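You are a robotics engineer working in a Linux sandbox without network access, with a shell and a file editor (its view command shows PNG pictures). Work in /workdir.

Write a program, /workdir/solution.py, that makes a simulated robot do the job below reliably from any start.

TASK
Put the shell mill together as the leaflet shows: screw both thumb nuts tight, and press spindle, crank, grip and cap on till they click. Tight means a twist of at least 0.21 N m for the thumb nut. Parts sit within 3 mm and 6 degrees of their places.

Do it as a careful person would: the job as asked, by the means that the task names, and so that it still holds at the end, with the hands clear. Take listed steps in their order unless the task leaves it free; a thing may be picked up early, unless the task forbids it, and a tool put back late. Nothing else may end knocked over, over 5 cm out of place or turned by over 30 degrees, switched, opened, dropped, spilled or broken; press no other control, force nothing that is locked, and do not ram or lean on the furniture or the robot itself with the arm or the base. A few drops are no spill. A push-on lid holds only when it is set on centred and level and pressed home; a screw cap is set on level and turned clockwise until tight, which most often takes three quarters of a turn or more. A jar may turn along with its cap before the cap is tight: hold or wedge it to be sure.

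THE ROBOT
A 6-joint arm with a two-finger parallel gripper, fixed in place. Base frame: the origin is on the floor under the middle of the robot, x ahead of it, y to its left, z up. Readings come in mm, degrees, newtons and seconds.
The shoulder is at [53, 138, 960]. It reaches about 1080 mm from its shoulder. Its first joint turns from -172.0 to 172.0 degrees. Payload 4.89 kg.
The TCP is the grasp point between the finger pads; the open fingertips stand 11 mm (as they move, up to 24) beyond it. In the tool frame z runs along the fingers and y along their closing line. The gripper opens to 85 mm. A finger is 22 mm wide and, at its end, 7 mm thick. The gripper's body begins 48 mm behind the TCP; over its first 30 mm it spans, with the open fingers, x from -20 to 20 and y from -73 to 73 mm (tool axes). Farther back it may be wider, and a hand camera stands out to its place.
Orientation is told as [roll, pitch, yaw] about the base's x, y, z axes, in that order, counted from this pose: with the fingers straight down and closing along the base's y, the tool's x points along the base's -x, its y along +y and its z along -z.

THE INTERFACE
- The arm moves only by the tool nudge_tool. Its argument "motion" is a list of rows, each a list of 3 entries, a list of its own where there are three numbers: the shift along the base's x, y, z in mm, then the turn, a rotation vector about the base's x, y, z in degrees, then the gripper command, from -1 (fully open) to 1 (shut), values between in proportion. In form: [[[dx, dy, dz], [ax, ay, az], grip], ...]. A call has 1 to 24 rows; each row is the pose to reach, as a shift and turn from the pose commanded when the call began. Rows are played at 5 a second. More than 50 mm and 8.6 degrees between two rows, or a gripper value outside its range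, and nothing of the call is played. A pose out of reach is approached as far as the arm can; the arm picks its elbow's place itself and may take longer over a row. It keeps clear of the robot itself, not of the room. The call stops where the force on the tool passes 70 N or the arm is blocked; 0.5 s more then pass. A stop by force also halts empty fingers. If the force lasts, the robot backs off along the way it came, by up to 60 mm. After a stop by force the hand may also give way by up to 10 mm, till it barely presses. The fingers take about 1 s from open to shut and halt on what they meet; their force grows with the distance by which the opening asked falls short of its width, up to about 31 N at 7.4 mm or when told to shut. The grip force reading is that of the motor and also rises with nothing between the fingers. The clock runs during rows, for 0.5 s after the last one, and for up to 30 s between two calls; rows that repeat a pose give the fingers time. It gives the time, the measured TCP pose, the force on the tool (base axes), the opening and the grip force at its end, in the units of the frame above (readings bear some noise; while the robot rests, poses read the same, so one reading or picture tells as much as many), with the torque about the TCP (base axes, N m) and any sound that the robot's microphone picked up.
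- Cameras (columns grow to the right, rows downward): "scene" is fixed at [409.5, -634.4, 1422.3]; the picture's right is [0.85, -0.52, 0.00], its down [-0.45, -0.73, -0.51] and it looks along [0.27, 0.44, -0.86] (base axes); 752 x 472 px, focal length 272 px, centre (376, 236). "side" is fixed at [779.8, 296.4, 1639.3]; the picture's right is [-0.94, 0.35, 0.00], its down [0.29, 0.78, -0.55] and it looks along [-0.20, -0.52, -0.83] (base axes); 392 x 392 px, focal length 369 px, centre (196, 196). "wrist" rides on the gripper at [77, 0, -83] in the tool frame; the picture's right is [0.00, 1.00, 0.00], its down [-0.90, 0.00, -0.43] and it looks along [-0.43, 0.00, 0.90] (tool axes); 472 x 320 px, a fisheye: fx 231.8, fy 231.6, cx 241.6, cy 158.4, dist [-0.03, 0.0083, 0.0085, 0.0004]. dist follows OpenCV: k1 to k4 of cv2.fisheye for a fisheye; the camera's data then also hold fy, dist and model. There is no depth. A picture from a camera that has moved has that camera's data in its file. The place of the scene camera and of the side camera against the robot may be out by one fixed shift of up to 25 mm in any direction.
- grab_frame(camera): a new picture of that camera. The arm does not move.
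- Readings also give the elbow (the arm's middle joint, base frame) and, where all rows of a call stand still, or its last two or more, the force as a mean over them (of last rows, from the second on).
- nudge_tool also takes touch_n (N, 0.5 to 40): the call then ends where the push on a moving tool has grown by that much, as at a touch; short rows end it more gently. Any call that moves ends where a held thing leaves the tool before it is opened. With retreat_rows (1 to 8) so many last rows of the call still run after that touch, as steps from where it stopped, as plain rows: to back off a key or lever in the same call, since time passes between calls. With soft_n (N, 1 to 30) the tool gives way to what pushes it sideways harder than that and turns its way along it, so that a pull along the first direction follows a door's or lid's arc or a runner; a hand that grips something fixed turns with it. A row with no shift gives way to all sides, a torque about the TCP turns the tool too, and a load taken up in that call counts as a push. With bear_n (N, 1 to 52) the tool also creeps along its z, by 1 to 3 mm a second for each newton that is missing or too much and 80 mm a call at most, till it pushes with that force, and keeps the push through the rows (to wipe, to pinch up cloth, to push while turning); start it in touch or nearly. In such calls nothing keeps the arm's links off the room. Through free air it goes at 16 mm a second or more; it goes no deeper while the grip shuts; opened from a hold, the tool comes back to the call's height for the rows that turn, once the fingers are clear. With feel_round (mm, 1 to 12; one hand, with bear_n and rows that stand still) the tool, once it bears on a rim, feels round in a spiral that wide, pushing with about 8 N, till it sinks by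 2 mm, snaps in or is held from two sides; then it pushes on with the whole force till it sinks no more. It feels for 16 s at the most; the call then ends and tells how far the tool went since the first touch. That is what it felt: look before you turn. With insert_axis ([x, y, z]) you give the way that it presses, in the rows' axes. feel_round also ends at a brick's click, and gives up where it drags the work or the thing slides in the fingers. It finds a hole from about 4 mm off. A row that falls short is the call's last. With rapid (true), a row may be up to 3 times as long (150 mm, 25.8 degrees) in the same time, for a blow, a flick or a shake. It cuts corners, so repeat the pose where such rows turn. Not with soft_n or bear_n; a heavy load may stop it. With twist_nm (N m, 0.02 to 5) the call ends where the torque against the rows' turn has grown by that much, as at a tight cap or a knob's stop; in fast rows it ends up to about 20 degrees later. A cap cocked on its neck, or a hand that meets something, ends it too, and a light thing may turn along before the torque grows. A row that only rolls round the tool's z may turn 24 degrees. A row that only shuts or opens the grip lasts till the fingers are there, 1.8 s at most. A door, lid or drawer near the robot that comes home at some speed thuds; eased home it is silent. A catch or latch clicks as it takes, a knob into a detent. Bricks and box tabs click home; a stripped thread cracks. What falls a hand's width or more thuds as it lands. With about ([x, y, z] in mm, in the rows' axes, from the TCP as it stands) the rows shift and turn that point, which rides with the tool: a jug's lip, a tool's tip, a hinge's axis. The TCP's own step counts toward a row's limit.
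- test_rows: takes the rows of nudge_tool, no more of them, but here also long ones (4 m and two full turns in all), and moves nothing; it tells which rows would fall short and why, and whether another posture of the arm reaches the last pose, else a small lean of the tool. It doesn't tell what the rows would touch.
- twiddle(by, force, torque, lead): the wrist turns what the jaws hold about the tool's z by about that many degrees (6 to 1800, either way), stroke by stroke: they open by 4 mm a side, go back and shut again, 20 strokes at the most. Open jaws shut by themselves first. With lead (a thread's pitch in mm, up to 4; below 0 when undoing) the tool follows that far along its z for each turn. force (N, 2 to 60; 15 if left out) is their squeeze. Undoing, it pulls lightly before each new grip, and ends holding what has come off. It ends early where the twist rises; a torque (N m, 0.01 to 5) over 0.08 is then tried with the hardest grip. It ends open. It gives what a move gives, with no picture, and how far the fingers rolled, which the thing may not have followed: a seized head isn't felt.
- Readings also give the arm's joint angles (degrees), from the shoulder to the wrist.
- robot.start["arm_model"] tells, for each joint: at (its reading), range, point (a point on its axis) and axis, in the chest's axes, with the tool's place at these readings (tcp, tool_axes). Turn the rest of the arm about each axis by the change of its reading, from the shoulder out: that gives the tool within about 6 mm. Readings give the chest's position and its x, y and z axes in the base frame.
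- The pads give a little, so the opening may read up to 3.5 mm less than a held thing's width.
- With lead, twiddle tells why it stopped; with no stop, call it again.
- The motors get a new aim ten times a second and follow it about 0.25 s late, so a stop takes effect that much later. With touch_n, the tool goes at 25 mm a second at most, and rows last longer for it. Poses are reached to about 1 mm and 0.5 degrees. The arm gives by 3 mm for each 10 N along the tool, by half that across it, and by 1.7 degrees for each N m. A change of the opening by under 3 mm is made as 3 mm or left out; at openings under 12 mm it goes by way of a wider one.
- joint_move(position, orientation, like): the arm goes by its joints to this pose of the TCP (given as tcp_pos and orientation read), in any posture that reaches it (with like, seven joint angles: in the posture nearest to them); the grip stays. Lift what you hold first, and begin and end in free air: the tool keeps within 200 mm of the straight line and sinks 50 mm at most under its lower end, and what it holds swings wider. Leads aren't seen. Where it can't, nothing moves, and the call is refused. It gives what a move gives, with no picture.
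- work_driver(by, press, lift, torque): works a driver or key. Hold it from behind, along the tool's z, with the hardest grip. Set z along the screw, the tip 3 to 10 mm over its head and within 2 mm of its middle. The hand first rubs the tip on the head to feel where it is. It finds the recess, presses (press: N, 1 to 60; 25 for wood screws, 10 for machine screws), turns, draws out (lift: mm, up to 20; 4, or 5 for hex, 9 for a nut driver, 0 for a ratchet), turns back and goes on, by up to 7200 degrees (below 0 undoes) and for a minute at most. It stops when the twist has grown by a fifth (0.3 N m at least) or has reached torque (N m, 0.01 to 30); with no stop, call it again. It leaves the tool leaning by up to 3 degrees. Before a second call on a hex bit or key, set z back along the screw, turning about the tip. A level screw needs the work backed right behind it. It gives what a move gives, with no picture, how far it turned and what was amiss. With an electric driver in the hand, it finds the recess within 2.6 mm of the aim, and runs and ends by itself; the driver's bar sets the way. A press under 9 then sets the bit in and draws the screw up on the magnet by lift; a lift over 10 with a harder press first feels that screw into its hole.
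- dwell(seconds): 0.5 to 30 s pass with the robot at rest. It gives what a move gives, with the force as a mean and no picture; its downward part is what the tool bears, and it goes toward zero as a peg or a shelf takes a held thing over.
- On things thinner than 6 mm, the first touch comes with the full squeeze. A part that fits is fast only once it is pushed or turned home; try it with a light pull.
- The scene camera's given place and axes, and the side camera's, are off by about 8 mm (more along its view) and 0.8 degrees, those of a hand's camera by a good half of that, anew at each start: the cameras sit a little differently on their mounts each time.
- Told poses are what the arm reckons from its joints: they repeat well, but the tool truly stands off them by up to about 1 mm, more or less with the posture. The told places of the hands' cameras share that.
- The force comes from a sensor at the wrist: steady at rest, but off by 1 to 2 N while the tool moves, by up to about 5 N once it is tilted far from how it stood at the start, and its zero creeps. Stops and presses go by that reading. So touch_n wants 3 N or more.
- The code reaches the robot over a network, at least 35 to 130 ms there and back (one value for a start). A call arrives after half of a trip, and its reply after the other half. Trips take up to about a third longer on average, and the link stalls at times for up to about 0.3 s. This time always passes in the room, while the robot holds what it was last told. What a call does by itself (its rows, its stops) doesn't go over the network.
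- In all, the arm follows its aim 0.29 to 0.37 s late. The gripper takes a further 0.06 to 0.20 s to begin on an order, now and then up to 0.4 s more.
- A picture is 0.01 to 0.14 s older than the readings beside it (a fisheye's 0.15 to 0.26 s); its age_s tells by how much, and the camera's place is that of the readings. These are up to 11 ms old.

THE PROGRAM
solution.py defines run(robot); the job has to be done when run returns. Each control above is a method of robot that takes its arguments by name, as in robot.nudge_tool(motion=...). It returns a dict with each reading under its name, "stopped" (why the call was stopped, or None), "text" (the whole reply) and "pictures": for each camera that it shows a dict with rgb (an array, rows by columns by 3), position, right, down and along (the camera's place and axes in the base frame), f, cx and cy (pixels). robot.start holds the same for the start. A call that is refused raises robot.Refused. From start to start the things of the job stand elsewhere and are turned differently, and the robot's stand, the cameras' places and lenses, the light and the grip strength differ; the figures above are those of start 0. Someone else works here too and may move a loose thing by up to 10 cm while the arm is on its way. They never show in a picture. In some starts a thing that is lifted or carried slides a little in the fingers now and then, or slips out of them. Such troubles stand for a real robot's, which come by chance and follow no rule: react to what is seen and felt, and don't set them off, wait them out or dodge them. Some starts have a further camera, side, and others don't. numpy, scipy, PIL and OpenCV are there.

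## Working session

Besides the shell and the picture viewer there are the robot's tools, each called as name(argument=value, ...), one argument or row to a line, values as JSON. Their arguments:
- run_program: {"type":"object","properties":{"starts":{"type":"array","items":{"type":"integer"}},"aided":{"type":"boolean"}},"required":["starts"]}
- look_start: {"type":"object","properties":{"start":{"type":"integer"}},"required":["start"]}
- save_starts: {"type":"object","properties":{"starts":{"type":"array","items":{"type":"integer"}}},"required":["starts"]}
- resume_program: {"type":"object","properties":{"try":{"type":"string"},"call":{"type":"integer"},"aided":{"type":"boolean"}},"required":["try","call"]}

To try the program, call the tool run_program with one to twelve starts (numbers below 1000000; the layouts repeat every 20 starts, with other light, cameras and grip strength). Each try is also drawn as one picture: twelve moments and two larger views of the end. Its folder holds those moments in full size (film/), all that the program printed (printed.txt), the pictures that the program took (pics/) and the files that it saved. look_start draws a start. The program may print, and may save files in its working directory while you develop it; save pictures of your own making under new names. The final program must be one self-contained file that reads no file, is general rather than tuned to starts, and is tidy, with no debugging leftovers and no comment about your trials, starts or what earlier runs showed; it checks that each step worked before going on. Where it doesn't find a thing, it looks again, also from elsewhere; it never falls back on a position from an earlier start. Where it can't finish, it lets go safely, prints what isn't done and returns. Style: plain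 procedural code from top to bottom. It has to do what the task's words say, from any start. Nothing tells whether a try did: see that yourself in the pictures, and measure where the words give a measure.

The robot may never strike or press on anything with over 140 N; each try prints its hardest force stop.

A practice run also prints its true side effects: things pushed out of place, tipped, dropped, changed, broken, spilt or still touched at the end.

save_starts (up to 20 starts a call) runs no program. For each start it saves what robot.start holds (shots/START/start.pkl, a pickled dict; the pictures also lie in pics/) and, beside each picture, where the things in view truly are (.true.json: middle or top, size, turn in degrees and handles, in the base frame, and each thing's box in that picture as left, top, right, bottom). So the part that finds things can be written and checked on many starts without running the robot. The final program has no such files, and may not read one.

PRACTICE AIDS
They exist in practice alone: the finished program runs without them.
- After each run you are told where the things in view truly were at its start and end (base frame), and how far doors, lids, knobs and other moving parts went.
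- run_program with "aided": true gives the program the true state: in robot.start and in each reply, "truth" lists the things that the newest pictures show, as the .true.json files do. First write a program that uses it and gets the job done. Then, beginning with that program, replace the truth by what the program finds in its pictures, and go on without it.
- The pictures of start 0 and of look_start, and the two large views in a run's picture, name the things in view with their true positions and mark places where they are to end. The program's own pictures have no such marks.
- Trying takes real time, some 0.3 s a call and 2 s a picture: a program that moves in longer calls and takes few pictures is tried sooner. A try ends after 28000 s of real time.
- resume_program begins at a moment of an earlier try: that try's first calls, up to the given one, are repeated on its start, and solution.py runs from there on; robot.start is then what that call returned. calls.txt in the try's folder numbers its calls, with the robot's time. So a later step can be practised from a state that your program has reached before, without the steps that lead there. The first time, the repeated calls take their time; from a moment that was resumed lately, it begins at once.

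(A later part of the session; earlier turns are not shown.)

View /workdir/v/a.png

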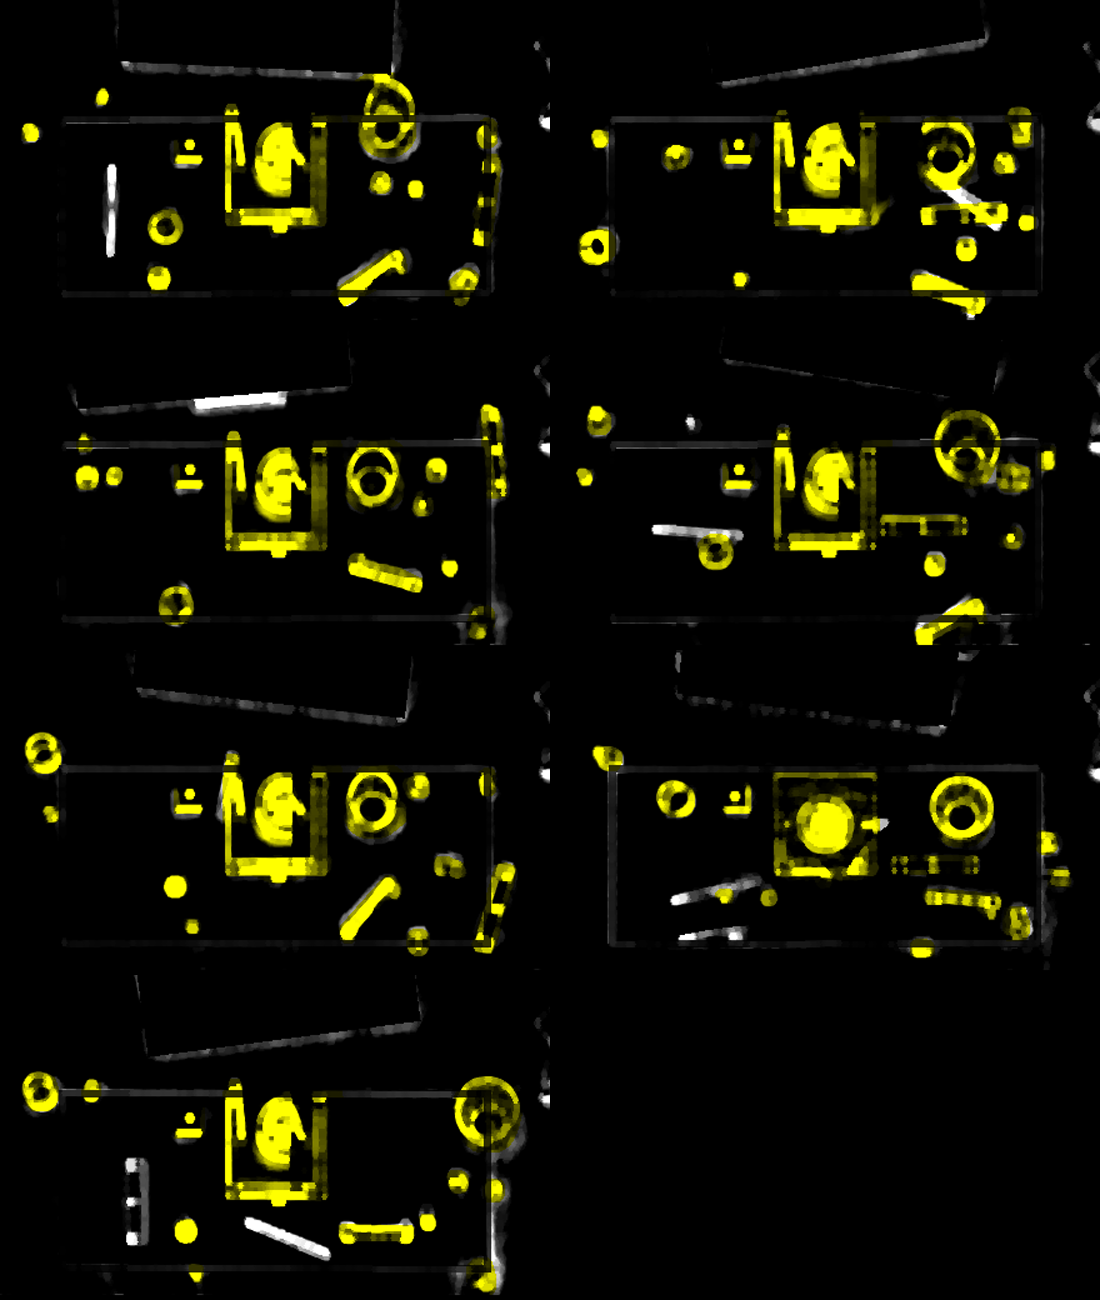

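```bash
cd /workdir && ls && wc -l src/* && cat final.py
```

```text
__pycache__
ba.py
base.py
body.py
both.sh
build.sh
cal0.npy
cam.py
collect.py
core0.py
core1.py
d000_fallen_hopper.jpg
data.py
dev.py
dims.py
dims2.py
dims3.py
dims_1.py
exp1.py
exp2.py
exp_drag.py
exp_drop.py
exp_nut.py
exp_push.py
exp_spindle.py
final.py
final_033.py
leaf.py
lg.sh
main_dev.py
mont.py
pics
rep.sh
replay.py
runs
shots
solution.py
src
start0
sub.py
t_board.py
t_cal.py
t_chroma.py
t_close.py
t_col.py
t_deck.py
t_dims.py
t_drag.py
t_dry.py
t_edge.py
t_end.py
t_end2.py
t_end3.py
t_fall.py
t_find.py
t_hue.py
t_leaf.py
t_nut.py
t_prep.py
t_rod.py
t_rod2.py
t_room.py
t_show.py
t_show2.py
t_site.py
t_slides.py
t_slips.py
t_sp.py
t_sp2.py
t_sp3.py
t_syn.py
t_takes.py
t_top.py
t_truth.py
t_x.py
tools_truth.py
two.sh
v
   82 src/a_geom.py
  123 src/b_models.py
  173 src/c_fit.py
  240 src/d_motion.py
   67 src/e_table.py
   53 src/e_tparts.py
  223 src/e_uparts.py
  159 src/f_grasp.py
  211 src/g_look.py
  216 src/h_handle.py
  242 src/i_build.py
   65 src/j_run.py
 1854 total
"""Builds the final solution.py from src/: leaves out the say lines."""
import glob, re, ast, sys
text = ''.join(open(f).read() for f in sorted(glob.glob('src/*.py')))
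text = ''.join(l for l in text.splitlines(True) if not re.match(r'\s*say\(', l)).rstrip('\n') + '\n'
tree = ast.parse(text)
# unused names
names = [n.id for n in ast.walk(tree) if isinstance(n, ast.Name) and isinstance(n.ctx, ast.Load)]
for node in tree.body:
    if isinstance(node, ast.FunctionDef):
        if node.name not in names and node.name != 'run': print('unused function', node.name)
        loads = {n.id for n in ast.walk(node) if isinstance(n, ast.Name) and isinstance(n.ctx, ast.Load)}
        stores = {n.id for n in ast.walk(node) if isinstance(n, ast.Name) and isinstance(n.ctx, ast.Store)} | {a.arg for a in node.args.args}
        if stores - loads - {'_'}: print('unused in', node.name, stores - loads - {'_'})
    elif isinstance(node, (ast.Import, ast.ImportFrom)):
        for a in node.names:
            if (a.asname or a.name) not in names: print('unused import', a.name)
    elif isinstance(node, ast.Assign):
        for n in ast.walk(node):
            if isinstance(n, ast.Name) and isinstance(n.ctx, ast.Store) and n.id not in names: print('unused const', n.id)
import builtins
defined = {n.id for n in ast.walk(tree) if isinstance(n, ast.Name) and isinstance(n.ctx, ast.Store)} | {n.name for n in ast.walk(tree) if isinstance(n, (ast.FunctionDef, ast.ClassDef))} | {a.arg for n in ast.walk(tree) if isinstance(n, ast.arguments) for a in n.args + [x for x in (n.vararg, n.kwarg) if x]} | {(a.asname or a.name) for n in ast.walk(tree) if isinstance(n, (ast.Import, ast.ImportFrom)) for a in n.names} | {n.name for n in ast.walk(tree) if isinstance(n, ast.ExceptHandler)} | set(dir(builtins))
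print('undefined', set(names) - defined)
print('lines', text.count('\n'), 'longest', max(map(len, text.splitlines())), 'over 120:', sum(len(l) > 120 for l in text.splitlines()))
open(sys.argv[1] if len(sys.argv) > 1 else 'solution.py', 'w').write(text)
```

```bash
cd /workdir && cat src/j_run.py src/i_build.py
```

```text
# ---------------------------------------------------------------- the job

def begin(robot):
    W.robot, W.arm, W.chest = robot, robot.start['arm_model'], shift(*robot.start['chest position'])
    W.bias, W.mount, W.opening, W.clicks, W.surveys = np.zeros(3), np.eye(4), 85.0, 0, 0
    W.parts, W.misses, W.troubles, W.held, W.fallen, W.searches = [], [], [], None, None, 0
    W.random = np.random.default_rng(0)
    note(robot.start)
    W.aim = W.tool


def get_bearings():
    """Finds and measures the mill, from other places if need be, and then finds the parts."""
    views = [make_view(picture) for picture in W.robot.start['pictures'].values()]
    for attempt in range(4):
        try:
            find_board(views, attempt)
            measure_mill(views[-2:])
            survey()
            W.before = mill_views()
            return
        except (Trouble, W.robot.Refused):
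            say('TROUBLE', traceback.format_exc())
            if attempt == 3:
                raise


def build(steps):
    """Goes through the steps, striking each off the list once it has worked."""
    while steps:
        try:
            if W.troubles:
                recover(W.troubles[-1])
            do_step(steps[0])
            W.troubles, W.fallen, W.searches, W.before = [], None, 0, mill_views()
            say('DONE', steps[0], keep(steps[0].replace(' ', '_')))
            steps.pop(0)
        except (Trouble, W.robot.Refused) as trouble:
            W.troubles.append(trouble)
            if len(W.troubles) > 11:
                raise


def withdraw():
    """Puts down whatever is still in the fingers, and lifts the hand clear."""
    if W.held:
        try:
            set_down()
        except (Trouble, W.robot.Refused):
            move(shift(z=-350) @ W.aim, 5, touch_n=5)
            let_go(W.width + 10)
    move(shift(z=60) @ W.aim, 10, rest=1, touch_n=10)


def run(robot):
    begin(robot)
    steps = list(PLACES)
    try:
        get_bearings()
        build(steps)
        print('The mill is put together.')
    except Exception as error:
        say('FAILED', traceback.format_exc())
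        print(f'Gave up: {error}. Not done: {", ".join(steps)}.')
    withdraw()
# ---------------------------------------------------------------- putting the parts on

def height_over(seat):
    """How far the held part is above its seat."""
    return (inv(W.mill @ seat) @ W.tool @ W.in_hand)[2, 3]


def hover(pose):
    """Carries the held part to a pose in the mill's frame, and looks how the part sits and where the mill stands."""
    view = look(tool_for(W.mill @ pose))
    follow_held(view)
    if follow_mill([view]) < 0.3:
        raise Lost('the mill is not where it was')


def sink(seat, height, step, at_rest):
    """Lowers the held part to a height over its seat, giving way to side forces; tells whether it got there."""
    while True:
        before = height_over(seat)
        way = height - (inv(W.mill @ seat) @ W.aim @ W.in_hand)[2, 3]
        stopped = move(shift(z=way) @ W.aim, step, touch_n=5, rest=2)
        push = (W.force - at_rest) * [1, 1, 0]
        say('sink', bool(stopped), round(height_over(seat), 1), (W.force - at_rest) @ W.mill[:3, :3])
        if norm(push) > 1.5:
            move(shift(*0.15 * push + 0.3 * unit(push)) @ W.aim, rest=1)
        if not stopped or before - height_over(seat) < 1:
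            return not stopped
        step = min(step, 1.5)


def probe(seat):
    """Feels for the way on, a little to each side of where the held part has stuck; tells whether it found one."""
    stuck, start = height_over(seat), W.aim
    if W.held.kind == 'bar' and stuck < ENTRIES['bar'][0] - 10:
        tries = [about(W.mill[:3, 3], turn(z=angle)) for angle in (1.2, -1.2, 2.4, -2.4)]
    else:
        rings = [(1.5, 60), (3.0, 45)] if stuck > ENTRIES[W.held.kind][0] - 10 else [(1.0, 90)]
        tries = [shift(*apply(turn(z=heading(W.mill[:3, 1]) + angle), (radius, 0, 0)))
                 for radius, spacing in rings for angle in range(0, 360, spacing)]
    for aside in tries:
        say('probe', aside[:3, 3])
        play([shift(z=stuck + 2.5 - height_over(seat)) @ W.aim, shift(z=2.5) @ aside @ start], rest=1)
        move(shift(z=-4) @ aside @ start, 1.5, touch_n=5, rest=1)
        if height_over(seat) < stuck - 2:
            return True
    play([shift(z=2.5) @ W.aim, shift(z=2.5) @ start], rest=1)
    return False


def thread_on(seat):
    """Leads the held part down to its seat."""
    kind = W.held.kind
    entry, stop, highest = ENTRIES[kind]
    hover(shift(z=entry + 14) @ seat)
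    move(tool_for(W.mill @ shift(z=entry + 3) @ seat), 3, rest=3, touch_n=6)
    at_rest, probes = W.force, 0
    stages = [(max(entry - 9, stop), 1.5)] + [(stop + 9, 4)] * (entry > stop + 20) + [(stop, 1.5)]
    for height, step in stages:
        while height_over(seat) > height + 0.8 and not sink(seat, height, step, at_rest):
            if height_over(seat) < highest:
                return
            probes += 1
            if probes > 3 or not probe(seat):
                if kind == 'spindle':  # it may be in its hole and have slid in the fingers: the click will tell
                    return
                move(shift(z=entry + 14 - height_over(seat)) @ W.aim, 4, touch_n=12)
                raise Trouble(f'the {kind} does not go on')


def slide_in_drawer(seat):
    """Leads the held drawer most of the way in and rests it there."""
    hover(shift(0, -112, 14) @ seat)
    for y, z, step in ((-112, 3.5, 3), (-22, 3, 4)):
        if move(tool_for(W.mill @ shift(0, y, z) @ seat), step, rest=1, touch_n=6):
            move(tool_for(W.mill @ shift(0, -112, 3.5) @ seat), 4, touch_n=12)
            raise Trouble('the drawer does not go in')
    move(tool_for(W.mill @ shift(0, -22, -1) @ seat), 1.5, touch_n=3)


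def shut_drawer():
    """Pushes the drawer home by its knob."""
    home = W.mill @ shift(0, -98.5, 28 + fingertip(0)) @ hand(90)
    along = W.mill[:3, 1]
    travel(shift(*-36 * along) @ home, 0)
    for _ in range(3):
        if (home - W.tool)[:3, 3] @ along > 9:
            move(shift(*-6 * along) @ home, 3, touch_n=6)
        move(shift(*3 * along) @ home, 1.2, touch_n=4)
        short = (home - W.tool)[:3, 3] @ along
        say('drawer short', round(short, 1))
        if short < 1.5:
            break
    move(shift(*-20 * along) @ W.aim, 6)
    set_opening(50)
    if short > 2.5:
        raise Trouble('the drawer is not home')


def bear_down(forces, clicks):
    """Presses down, harder each time, till there has been a click, and then once more; tells whether there was one."""
    for force in forces:
        clicked = W.clicks > clicks
        play([W.aim] * 4, bear_n=force, insert_axis=[0, 0, -1])
        if clicked:
            break
    return W.clicks > clicks


def press(part):
    """Presses a part on with the fingertips; they stand to both sides of the spindle where that sticks out."""
    top, opening = (12, 14) if part.kind == 'crank' else (SHAPES[part.kind].size[2], 0)
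    on_top = PLACES[part.name] @ shift(z=top + fingertip(opening)) @ hand(90)
    follow_mill([look(shift(z=22) @ W.mill @ on_top, opening)])
    goal = W.mill @ on_top
    touched = move(shift(z=6) @ goal, 4, touch_n=5) or move(shift(z=-6) @ goal, 1.5, touch_n=5)
    if touched and (W.tool - goal)[2, 3] < 6:
        bear_down((22, 28, 34, 40), part.clicks)
    say('pressed', part.name, (W.tool - goal)[2, 3], W.clicks - part.clicks)
    move(shift(z=35) @ W.aim, 6, rest=1)
    check(part)
    if W.clicks == part.clicks:
        raise Trouble(f'the {part.name} did not click')


def screw(nut, by, torques):
    """Turns a nut on by so many degrees at most, for each torque; tells whether its twist rose to one of them."""
    grasp = hold((0, 0, 9.4), 0 if nut.name == 'left nut' else 180, 0, BANDS['nut'][0], 6.5)
    follow_mill([look(shift(z=30) @ nut.pose @ grasp.pose, grasp.width + 12)])
    if move(nut.pose @ grasp.pose, 4, rest=1, touch_n=6):
        let_go(grasp.width + 12)
        raise Trouble(f'the fingers do not get round the {nut.name}')
    stopped = None
    for torque in torques:
        left = by
        while left > 30 and not stopped:
            reply = note(W.robot.twiddle(by=min(left, 1800), force=25, torque=torque, lead=LEAD))
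            W.aim, W.opening, stopped = W.tool, W.width, reply['stopped']
            left, nut.turned = left - max(reply['fingers rolled'], 90), nut.turned + reply['fingers rolled']
    nut.seat = PLACES[nut.name] @ shift(z=LEAD * max(THREAD - nut.turned, 0) / 360)
    place_mill(W.mill)
    say('screwed', nut.name, nut.turned, stopped, true_pose('nut'), true_pose('bar'))
    let_go(grasp.width + 12)
    return bool(stopped) and nut.turned > THREAD - 500


def tighten(nuts):
    """Draws the nuts tight in turn, so that the bar stays level, till neither gives any more."""
    firm = 0
    for nut in nuts * 5:
        firm = firm + 1 if screw(nut, 360, TIGHT) else 0
        if firm == 3:
            return
    raise Trouble('the nuts are not tight')


def named(name):
    return next((part for part in W.parts if part.name == name), None)


def mount(part, name, seat):
    """Notes that a part is on the mill; a nut rests at the top of its thread at first."""
    part.name, part.turned = name, 0
    part.seat = PLACES[name] @ shift(z=LEAD * THREAD / 360) if part.kind == 'nut' else seat
    place_mill(W.mill)


def clear_lane():
    """Moves the loose parts out of the drawer's way."""
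    for part in list(W.parts) * 3:
        if not part.name and part.kind != 'drawer' and in_drawer_lane(apply(part.pose, SKINS[part.kind])).any():
            examine(part)
            move_aside(part)


def put_on(name):
    """Fetches a part and sets it on the mill."""
    if name == 'drawer':
        clear_lane()
    part, seat = fetch(name)
    if not W.held:
        mount(part, name, seat)
        return part
    part.clicks = W.clicks
    if name == 'drawer':
        slide_in_drawer(seat)
    else:
        thread_on(seat)
    if name == 'spindle' and not bear_down((22, 25, 30), part.clicks):
        move(shift(z=40) @ W.aim, 4, rest=1)
        raise Trouble('the spindle did not click')
    say('on', name, round(height_over(seat), 1))
    let_go(W.grasp.width + (6 if name == 'drawer' else 10), 45 if name == 'drawer' else 30)
    mount(part, name, seat)
    return part


def check(part):
    """Looks whether a part sits in its place; one that does not counts as loose again."""
    shape, views = SHAPES[part.kind], []
    for pitch in (60, 75, 50):
        views.append(look(viewpoint(part, 200, pitch, views)))
        follow_mill(views)
        pose, share = fit(shape, part.pose, views, (2, 2, 2, 3, 3, 3), screens=built(but=part.name))
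        off, askew = norm(apply(pose - part.pose, shape.middle)), tilt(pose)
        say('check', part.name, round(share, 2), round(off, 1), round(askew, 1), miss(part.kind, part.pose), draw_all('check_' + part.kind, views, pose))
        if share > 0.35 and off < 4.5 and askew < (7 if max(shape.size) > 45 else 14):
            return
    W.parts, W.fallen, W.searches = [other for other in W.parts if other is not part], part, 0
    raise Lost(f'the {part.name} is not in its place')


def recover(trouble):
    """Frees the hand after a step that went wrong, and looks round again if something is lost."""
    say('TROUBLE', repr(trouble))
    if W.held:
        set_opening(0)
        if W.width > 1.5:
            set_down()
        else:
            W.held, W.fallen, W.searches, trouble = None, W.held, 0, Lost('it fell')
    if isinstance(trouble, Lost):
        W.searches += 1
        if not (W.fallen and W.searches % 2 and find_fallen(W.fallen)):
            survey()


def do_step(name):
    """Puts a part on, makes it fast and checks it."""
    part = named(name) or put_on(name)
    if name in ('crank', 'grip', 'cap'):
        press(part)
        return
    if name == 'drawer':
        shut_drawer()
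    elif name == 'left nut':
        screw(part, THREAD - 200 - part.turned, SNUG)
    elif name == 'right nut':
        screw(part, THREAD + 300 - part.turned, SNUG)
        tighten([named('left nut'), part])
    check(part)
```

```bash
cd /workdir && cat src/a_geom.py src/b_models.py src/c_fit.py
```

```text
"""Puts the shell mill together: finds each part with the hand camera, fits its shape, and sets it in its place.

Lengths are in mm and angles in degrees.  A pose is a 4 x 4 matrix.  The mill's frame has its origin under the
middle of the mill, x to the right, y to the back and z up.  A part's frame stands as the part does in the mill.
"""
from collections import Counter
from itertools import product
from types import SimpleNamespace

import cv2
import numpy as np
from numpy.linalg import inv, norm
from scipy.ndimage import maximum_filter1d, median_filter
from scipy.spatial.distance import cdist
from scipy.spatial.transform import Rotation

W = SimpleNamespace()  # what is known of the robot and the table


class Trouble(Exception):
    """A step did not work."""


class Lost(Trouble):
    """A thing is not where it was thought to be."""


# ---------------------------------------------------------------- poses

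DOWN = np.diag([-1.0, 1.0, -1.0, 1.0])
UP = np.array([0.0, 0.0, 1.0])


def shift(x=0.0, y=0.0, z=0.0):
    pose = np.eye(4)
    pose[:3, 3] = x, y, z
    return pose


def turn(x=0.0, y=0.0, z=0.0):
    pose = np.eye(4)
    pose[:3, :3] = cv2.Rodrigues(np.radians([float(x), float(y), float(z)]))[0]
    return pose


def apply(pose, points):
    return np.asarray(points, float) @ pose[:3, :3].T + pose[:3, 3]


def unit(vectors):
    return vectors / (norm(vectors, axis=-1, keepdims=True) + 1e-12)


def rotvec(pose):
    return Rotation.from_matrix(pose[..., :3, :3]).as_rotvec(degrees=True)


def about(point, motion):
    """The motion, made round a point."""
    return shift(*point) @ motion @ shift(*-np.asarray(point, float))


def tilt(pose):
    return np.degrees(np.arccos(np.clip(pose[2, 2], -1, 1)))


def heading(vector):
    return np.degrees(np.arctan2(vector[1], vector[0]))


def hand(yaw, lean=0.0):
    """The fingers down, the hand leaning towards yaw; a lean above zero raises the camera."""
    return turn(z=yaw) @ turn(y=lean) @ DOWN


def line(start, end, step, angle_step=7.0):
    """Evenly spaced poses from one pose to another."""
    way, swing = end[:3, 3] - start[:3, 3], rotvec(end @ inv(start))
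    count = int(max(1, np.ceil(norm(way) / step), np.ceil(norm(swing) / angle_step)))
    return [shift(*way * s) @ about(start[:3, 3], turn(*swing * s)) @ start for s in np.arange(1, count + 1) / count]


# ---------------------------------------------------------------- shapes

def lathe(profile, at=np.eye(4), sides=24):
    """A turned solid from its closed profile of (radius, height)."""
    angles = np.arange(sides) * 2 * np.pi / sides
    grow = 2 / (1 + np.cos(np.pi / sides))
    corners = [(grow * r * np.cos(a), grow * r * np.sin(a), z) for r, z in profile for a in angles]
    rings = [np.arange(sides) + sides * (i % len(profile)) for i in range(len(profile) + 1)]
    faces = [np.stack([a, np.roll(a, -1), np.roll(b, -1), b], 1) for a, b in zip(rings, rings[1:])]
    return apply(at, corners), np.vstack(faces)


def tube(inner, outer, low, high, at=np.eye(4), sides=24):
    return lathe([(inner, low), (outer, low), (outer, high), (inner, high)], at, sides)


def block(xs, ys, zs):
    faces = [(0, 1, 3, 2), (4, 6, 7, 5), (0, 4, 5, 1), (2, 3, 7, 6), (0, 2, 6, 4), (1, 5, 7, 3)]
    return np.array(list(product(sorted(xs), sorted(ys), sorted(zs))), float), np.array(faces)


def mesh(*solids):
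    """Joins solids, and lists each edge with its two faces."""
    firsts = np.cumsum([0] + [len(corners) for corners, _ in solids])
    corners = np.vstack([corners for corners, _ in solids])
    faces = np.vstack([faces + first for (_, faces), first in zip(solids, firsts)])
    normals = np.cross(corners[faces[:, 2]] - corners[faces[:, 0]], corners[faces[:, 3]] - corners[faces[:, 1]])
    real = norm(normals, axis=1) > 1e-6
    faces, normals = faces[real], unit(normals[real])
    sides = {}
    for number, face in enumerate(faces):
        for ends in zip(face, np.roll(face, 1)):
            sides.setdefault(tuple(sorted(ends)), []).append(number)
    edges = np.array([[*ends, *pair] for ends, pair in sides.items() if len(pair) == 2])
    low, high = corners.min(0), corners.max(0)
    return SimpleNamespace(corners=corners, faces=faces, normals=normals, edges=edges, middle=(low + high) / 2,
                           size=high - low, sharp=np.sum(normals[edges[:, 2]] * normals[edges[:, 3]], 1) < 0.6)


def skin(shape, step):
    """Points all over a shape."""
    points = []
    for a, b, c, d in shape.corners[shape.faces]:
        s = np.linspace(0, 1, int(max(norm(b - a), norm(c - d)) / step) + 2)[:, None, None]
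        t = np.linspace(0, 1, int(norm(d - a) / step) + 2)[None, :, None]
        points.append(((a + s * (b - a)) * (1 - t) + (d + s * (c - d)) * t).reshape(-1, 3))
    points = np.vstack(points)
    return points[np.unique(np.round(points / (0.7 * step)), axis=0, return_index=True)[1]]


POST_X, POST_TOP = 52.0, 178.0
MILL = mesh(block((-78, 78), (-78, 78), (0, 10)), block((-66, 66), (-60, 64), (62.5, 74)),
            block((-62, -48), (-60, 60), (10, 62.5)), block((48, 62), (-60, 60), (10, 62.5)),
            lathe([(20, 74), (33, 74), (33, 104), (25.6, 104), (25.6, 90), (20, 90)], sides=32),
            *[tube(0, 4, 74, POST_TOP, shift(x), 12) for x in (-POST_X, POST_X)])
corners, faces = block((-210, 210), (-96, 96), (0, 265))
LEAFLET = mesh((corners * np.where(corners[:, 2:] > 0, [1, 0.01, 1], 1), faces))
SHAPES = {
    'drawer': mesh(block((-53.5, 53.5), (-44, -36), (0, 50)), block((-45, 45), (-36, 64), (0, 4)),
                   block((-45, -41), (-36, 64), (0, 44)), block((41, 45), (-36, 64), (0, 44)),
                   block((-45, 45), (60, 64), (0, 44)),
                   lathe([(0, 44), (4, 44), (4, 54), (9, 54), (9, 63.5), (0, 63.5)], shift(z=27) @ turn(x=90), 12)),
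    'spindle': mesh(lathe([(0, 0), (3.3, 0), (5, 2), (5, 140), (3.3, 142), (0, 142)], sides=16)),
    'spring': mesh(tube(6.5, 8, 0, 12)),
    'cone': mesh(lathe([(5.7, 0), (15.7, 0), (15.7, 8.5), (8.4, 22.5), (8.4, 28.2), (5.7, 28.2)])),
    'ring': mesh(lathe([(17.5, 0), (22.9, 0), (22.9, 22.5), (20.4, 22.5)], sides=32)),
    'hopper': mesh(lathe([(25, 0), (28.3, 0), (28.3, 11.5), (43, 33.5), (43, 46), (40, 46), (40, 35), (25, 12)], sides=40)),
    'bar': mesh(block((-66, 66), (-11, 11), (0, 10)),
                *[tube(r, r + 0.01, -0.01, 10.01, shift(x), 16) for r, x in ((5.1, -POST_X), (6.0, 0), (5.1, POST_X))]),
    'nut': mesh(lathe([(4.4, 0), (6.6, 0), (6.6, 4.4), (13.2, 4.4), (13.2, 14.5), (4.4, 14.5)])),
    'spacer': mesh(tube(6.2, 9.9, 0, 23.2)),
    'crank': mesh(tube(5.5, 12, 0, 12), block((9.7, 83.5), (-7, 7), (0.01, 9)), tube(0, 11, 0, 12, shift(92)),
                  tube(0, 3, 12, 30, shift(92), 12)),
    'cap': mesh(lathe([(5.4, 0), (10, 0), (10, 11), (9.2, 12), (9.1, 15.6), (5, 16.7), (0, 17), (0, 12), (5.4, 12)])),
    'grip': mesh(lathe([(3.5, 0), (11, 0), (11, 19.5), (14.8, 25), (14.8, 33), (12.5, 37), (7, 39.5), (0, 40),
                        (0, 19), (3.5, 19)])),
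    'holder': mesh(block((-18, 18), (-18, 18), (0, 28))),  # the block in which the spindle stands
    'mill': MILL,
}
SKINS = {kind: skin(shape, 2.5) for kind, shape in SHAPES.items()}

# The steps of the leaflet: each part, and where it ends in the mill's frame.
PLACES = {'drawer': shift(0, -24, 10), 'spindle': shift(z=64), 'spring': shift(z=77), 'cone': shift(z=89),
          'ring': shift(z=90), 'hopper': shift(z=104), 'bar': shift(z=150), 'left nut': shift(-POST_X, 0, 160),
          'right nut': shift(POST_X, 0, 160), 'spacer': shift(z=160), 'crank': shift(z=183),
          'grip': shift(92, 0, 195), 'cap': shift(z=195)}

# Heights over a part's seat: where it first meets the mill, down to which it is led, and under which it counts as on.
ENTRIES = {'spindle': (13, -1, 7), 'spring': (129, 28, 40), 'cone': (117, 0, 8), 'ring': (116, 6.5, 9),
           'hopper': (102, -2, 4), 'bar': (56, -2, 4), 'nut': (18, 5, 12.5), 'spacer': (46, -2, 5), 'crank': (23, -1, 6),
           'grip': (18, -1, 6), 'cap': (11, -1, 6)}
EITHER_WAY_UP = ('spring', 'spacer', 'bar')
SNUG, TIGHT = [0.27], [0.44, 0.37, 0.3]  # N m at which a stroke ends; the nut keeps some 0.15 less, and needs 0.21
LEAD, THREAD = 1.25, 2150  # a nut's way in one turn, and the degrees from its first touch to its seat


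def kind_of(name):
    return name.split()[-1]


def fingertip(width):
    """How far the fingertips stand beyond the TCP at this opening."""
    return 24.5 - 56 * (1 - np.sqrt(1 - (width / 114.3 - 0.087) ** 2))


def gripper(width, spare=0.0):
    """The fingers and their links in the tool's frame."""
    tip, half, solids = fingertip(width) + spare, width / 2, []
    for side in (-1, 1):
        solids += [block((-11 - spare, 11 + spare), (side * (half - spare), side * (half + 7 + spare)), (tip - 38, tip)),
                   block((-8, 8), (side * (half + 7), side * (half + 14)), (tip - 40, tip - 14)),
                   block((-19, 19), (side * max(half - 2, 0), side * (half + 27)), (-48, tip - 40))]
    return solids


def hand_points(width):
    """Points all over the hand and its camera, in the tool's frame."""
    span = 55 + 18 * width / 85
    body = mesh(block((-20, 20), (-span, span), (-85, -48)), tube(0, 44, -170, -80, sides=12),
                block((30, 70), (-12, 12), (-135, -100)), block((60, 108), (-24, 24), (-125, -70)))
    return np.vstack([skin(mesh(*gripper(width)), 5.0), skin(body, 16.0)])


# ---------------------------------------------------------------- fitting shapes to pictures

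CAMERA = shift(77.0, 0.0, -83.4) @ turn(y=-25.5) @ turn(z=90)  # the hand camera in the tool's frame, as told


def edge_field(image):
    """For each pixel: how plain an edge runs there (0 to 1), as a vector at twice the angle of its normal."""
    x, y = [cv2.Sobel(image, -1, *order, scale=0.125) for order in ((1, 0), (0, 1))]
    field = np.dstack([np.sum(x * x - y * y, 2), np.sum(2 * x * y, 2)])
    strength = np.sqrt(norm(field, axis=2))
    level = 0.75 * cv2.dilate(strength, np.ones((3, 3))) + 0.25 * strength
    plain = np.clip((strength - 2) / 10, 0, 1) * (strength / (level + 1e-6)) ** 2
    return (unit(field) * plain[..., None]).astype(np.float32)


def make_view(picture):
    told = np.eye(4)
    told[:3] = np.stack([picture[key] for key in ('right', 'down', 'along', 'position')], 1)
    told[:3, :3] = Rotation.from_matrix(told[:3, :3]).as_matrix()
    image = picture['rgb'].astype(np.float32)
    return SimpleNamespace(image=image, edges=edge_field(image), told=told, pose=told @ W.mount, lens=picture,
                           tool=told @ inv(CAMERA), screens=[])


def project(view, points):
    """Where points of the base frame lie in the picture."""
    local = (points - view.pose[:3, 3]) @ view.pose[:3, :3]
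    lens = view.lens
    if lens.get('model') != 'fisheye':
        return local[..., :2] / np.maximum(local[..., 2:], 1e-3) * lens['f'] + [lens['cx'], lens['cy']]
    radius = np.hypot(local[..., 0], local[..., 1]) + 1e-9
    angle = np.arctan2(radius, local[..., 2])
    bent = angle * np.polyval([*lens['dist'][::-1], 1.0], angle ** 2)
    return local[..., :2] * (bent / radius)[..., None] * [lens['f'], lens['fy']] + [lens['cx'], lens['cy']]


def in_picture(view, pixels):
    rows, columns = view.image.shape[:2]
    inside = np.all((pixels > 3) & (pixels < [columns - 4, rows - 4]), -1)
    if view.lens.get('model') == 'fisheye':
        inside &= norm(pixels - [view.lens['cx'], view.lens['cy']], axis=-1) < 235
    return inside


def facing(shape, eye):
    return np.sum(shape.normals * (eye - shape.corners[shape.faces[:, 0]]), 1) > 0


def hidden(shape, points, eye):
    """Which points the shape hides from the eye, all in the shape's frame."""
    front = facing(shape, eye)
    corners, normals, rays = shape.corners[shape.faces[front]] - eye, shape.normals[front], points - eye
    walls = np.cross(corners, np.roll(corners, -1, 1))
    within = np.ones((len(points), len(corners)), bool)
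    for side in range(4):
        within &= rays @ walls[:, side].T <= 1e-6
    share = np.sum(normals * corners[:, 0], 1) / np.minimum(rays @ normals.T, -1e-9)
    return np.any(within & (share < 1 - 1.2 / norm(rays, axis=1)[:, None]), 1)


def screened(view, points, screens=()):
    """Which points of the base frame the hand or other known things hide in this view."""
    out = np.zeros(len(points), bool)
    for shape, pose in [*view.screens, *screens]:
        back = inv(pose)
        out |= hidden(shape, apply(back, points), apply(back, view.pose[:3, 3]))
    return out


def outline(shape, pose, view, screens=(), spacing=2.5):
    """Points on the edges that the view should show, their directions, and which lie on the silhouette."""
    eye = apply(inv(pose), view.pose[:3, 3])
    front = facing(shape, eye)
    a, b = front[shape.edges[:, 2]], front[shape.edges[:, 3]]
    shown = (a != b) | (a & shape.sharp)
    starts, ends = shape.corners[shape.edges[shown, 0]], shape.corners[shape.edges[shown, 1]]
    lengths = norm(unit(ends - eye) - unit(starts - eye), axis=1) * view.lens['f'] + 1e-9
    total = np.cumsum(lengths)
    marks = np.arange(spacing / 2, total[-1], max(spacing, total[-1] / 700))
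    i = np.searchsorted(total, marks)
    points = ends[i] - (ends - starts)[i] * ((total[i] - marks) / lengths[i])[:, None]
    seen = ~hidden(shape, points, eye)
    points = apply(pose, points)
    seen &= in_picture(view, project(view, points))
    seen[seen] = ~screened(view, points[seen], screens)
    return points[seen], unit(ends - starts)[i][seen] @ pose[:3, :3].T, (a != b)[shown][i][seen]


def across_edges(view, points, directions):
    """For points on edges: their pixels, how those move with the points, and the way across each edge (x, y)."""
    pixels, *moved = project(view, points + 0.1 * np.eye(4, 3, -1)[:, None])
    slopes = (np.stack(moved, 2) - pixels[..., None]) / 0.1
    return pixels, slopes, (unit(np.einsum('nij,nj->ni', slopes, directions))[:, ::-1] * [1, -1]).T


def find_edges(view, points, directions, reach):
    """Searches across each model edge.  Gives the miss in pixels, its weight and its slope by the point's place."""
    pixels, slopes, (x, y) = across_edges(view, points, directions)
    across, along = np.stack([x, y], 1), np.stack([-y, x], 1)
    steps = np.arange(-np.ceil(reach) - 1, np.ceil(reach) + 1.1, 0.5)
    grid = pixels[:, None] + steps[:, None] * across[:, None]
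    colours = sum(cv2.remap(view.image, (grid + k * along[:, None]).astype(np.float32), None, cv2.INTER_CUBIC)
                  for k in (-1, 0, 1)) / 3
    colours = np.maximum(colours, 1.0)
    colours = colours ** 2 / (colours.mean((1, 2), keepdims=True) + 0.6 * colours.max((1, 2), keepdims=True))  # as light
    contrast = norm(colours[:, 2:] - colours[:, :-2], axis=2)
    left, middle, right, steps = contrast[:, :-2], contrast[:, 1:-1], contrast[:, 2:], steps[2:-2]
    merit = (middle >= left) * (middle >= right) * np.minimum(middle, 60) * np.exp(-0.5 * (steps / (0.6 * reach)) ** 2)
    best = np.arange(len(points)), merit.argmax(1)
    miss = steps[best[1]] + 0.25 * (left - right)[best] / np.minimum((left - 2 * middle + right)[best], -1e-6)
    weight = (merit[best] > 0) * np.clip((middle[best] - 4) / 16, 0, 1)
    return np.where(weight > 0, miss, 0), weight, np.einsum('ni,nij->nj', across, slopes)


def fit(shape, pose, views, spread=(10, 10, 10, 20, 20, 20), axes=np.eye(4), reaches=(5, 4, 3, 2, 1.5), screens=(),
        guess=None):
    """Moves a pose till the shape's edges lie on those in the views.  Gives it, and the share of edges found.

    spread says how far (mm, degrees) it may well lie from the guess, along and round the given axes.
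    """
    guess = pose if guess is None else guess
    frame = np.kron(np.eye(2), axes[:3, :3].T) / np.array(spread, float)[:, None]
    share = 0.0
    for reach in reaches:
        middle, rows, misses, weights = apply(pose, shape.middle), [], [], []
        for view in views:
            points, directions, _ = outline(shape, pose, view, screens)
            if len(points) > 3:
                miss, weight, slope = find_edges(view, points, directions, reach)
                rows.append(np.hstack([slope, np.radians(np.cross(points - middle, slope))]))
                misses.append(miss)
                weights.append(weight)
        if not rows:
            return pose, 0.0
        rows, misses, weights = np.vstack(rows), np.concatenate(misses), np.concatenate(weights)
        off = np.r_[middle - apply(guess, shape.middle), rotvec(pose @ inv(guess))]
        step = np.zeros(6)
        for _ in range(5):
            trusted = rows.T * weights / (1 + ((misses - rows @ step) / (reach / 3)) ** 2)
            step = np.linalg.solve(trusted @ rows + frame.T @ frame, trusted @ misses - frame.T @ frame @ off)
        pose = shift(*step[:3]) @ about(middle, turn(*step[3:])) @ pose
        share = np.mean(np.sqrt(weights) * np.exp(-0.5 * ((misses - rows @ step) / 0.7) ** 2))
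    return pose, share


def calibrate(views, reaches):
    """Fits the mill's place and the hand camera's true seat on its mount to several views at once."""
    for reach in reaches:
        rows, misses, weights = [], [], []
        for view in views:
            view.pose = view.told @ W.mount
            points, directions, _ = outline(MILL, W.mill, view)
            above = apply(inv(W.mill), points)[:, 2] > 12
            miss, weight, slope = find_edges(view, points[above], directions[above], reach)
            axes, rays = view.pose[:3, :3], points[above] - view.pose[:3, 3]
            swing = np.cross(points[above] - W.mill[:3, 3], slope)[:, 2:]
            rows.append(np.hstack([slope, np.radians(swing), -slope @ axes, -np.radians(np.cross(rays, slope)) @ axes]))
            misses.append(miss)
            weights.append(weight)
        rows, misses, weights = np.vstack(rows), np.concatenate(misses), np.concatenate(weights)
        stiffness = np.diag(1 / np.array([50, 50, 50, 20, 2, 2, 2, 0.2, 0.2, 0.2]) ** 2)
        off = np.r_[np.zeros(4), W.mount[:3, 3], rotvec(W.mount)]
        step = np.zeros(10)
        for _ in range(6):
            trusted = rows.T * weights / (1 + ((misses - rows @ step) / (reach / 3)) ** 2)
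            step = np.linalg.solve(trusted @ rows + stiffness, trusted @ misses - stiffness @ off)
        W.mill = shift(*step[:3]) @ W.mill @ turn(z=step[3])
        W.mount = W.mount @ shift(*step[4:7]) @ turn(*step[7:])
    for view in views:
        view.pose = view.told @ W.mount
    return np.mean(np.sqrt(weights) * np.exp(-0.5 * ((misses - rows @ step) / 0.7) ** 2))
```

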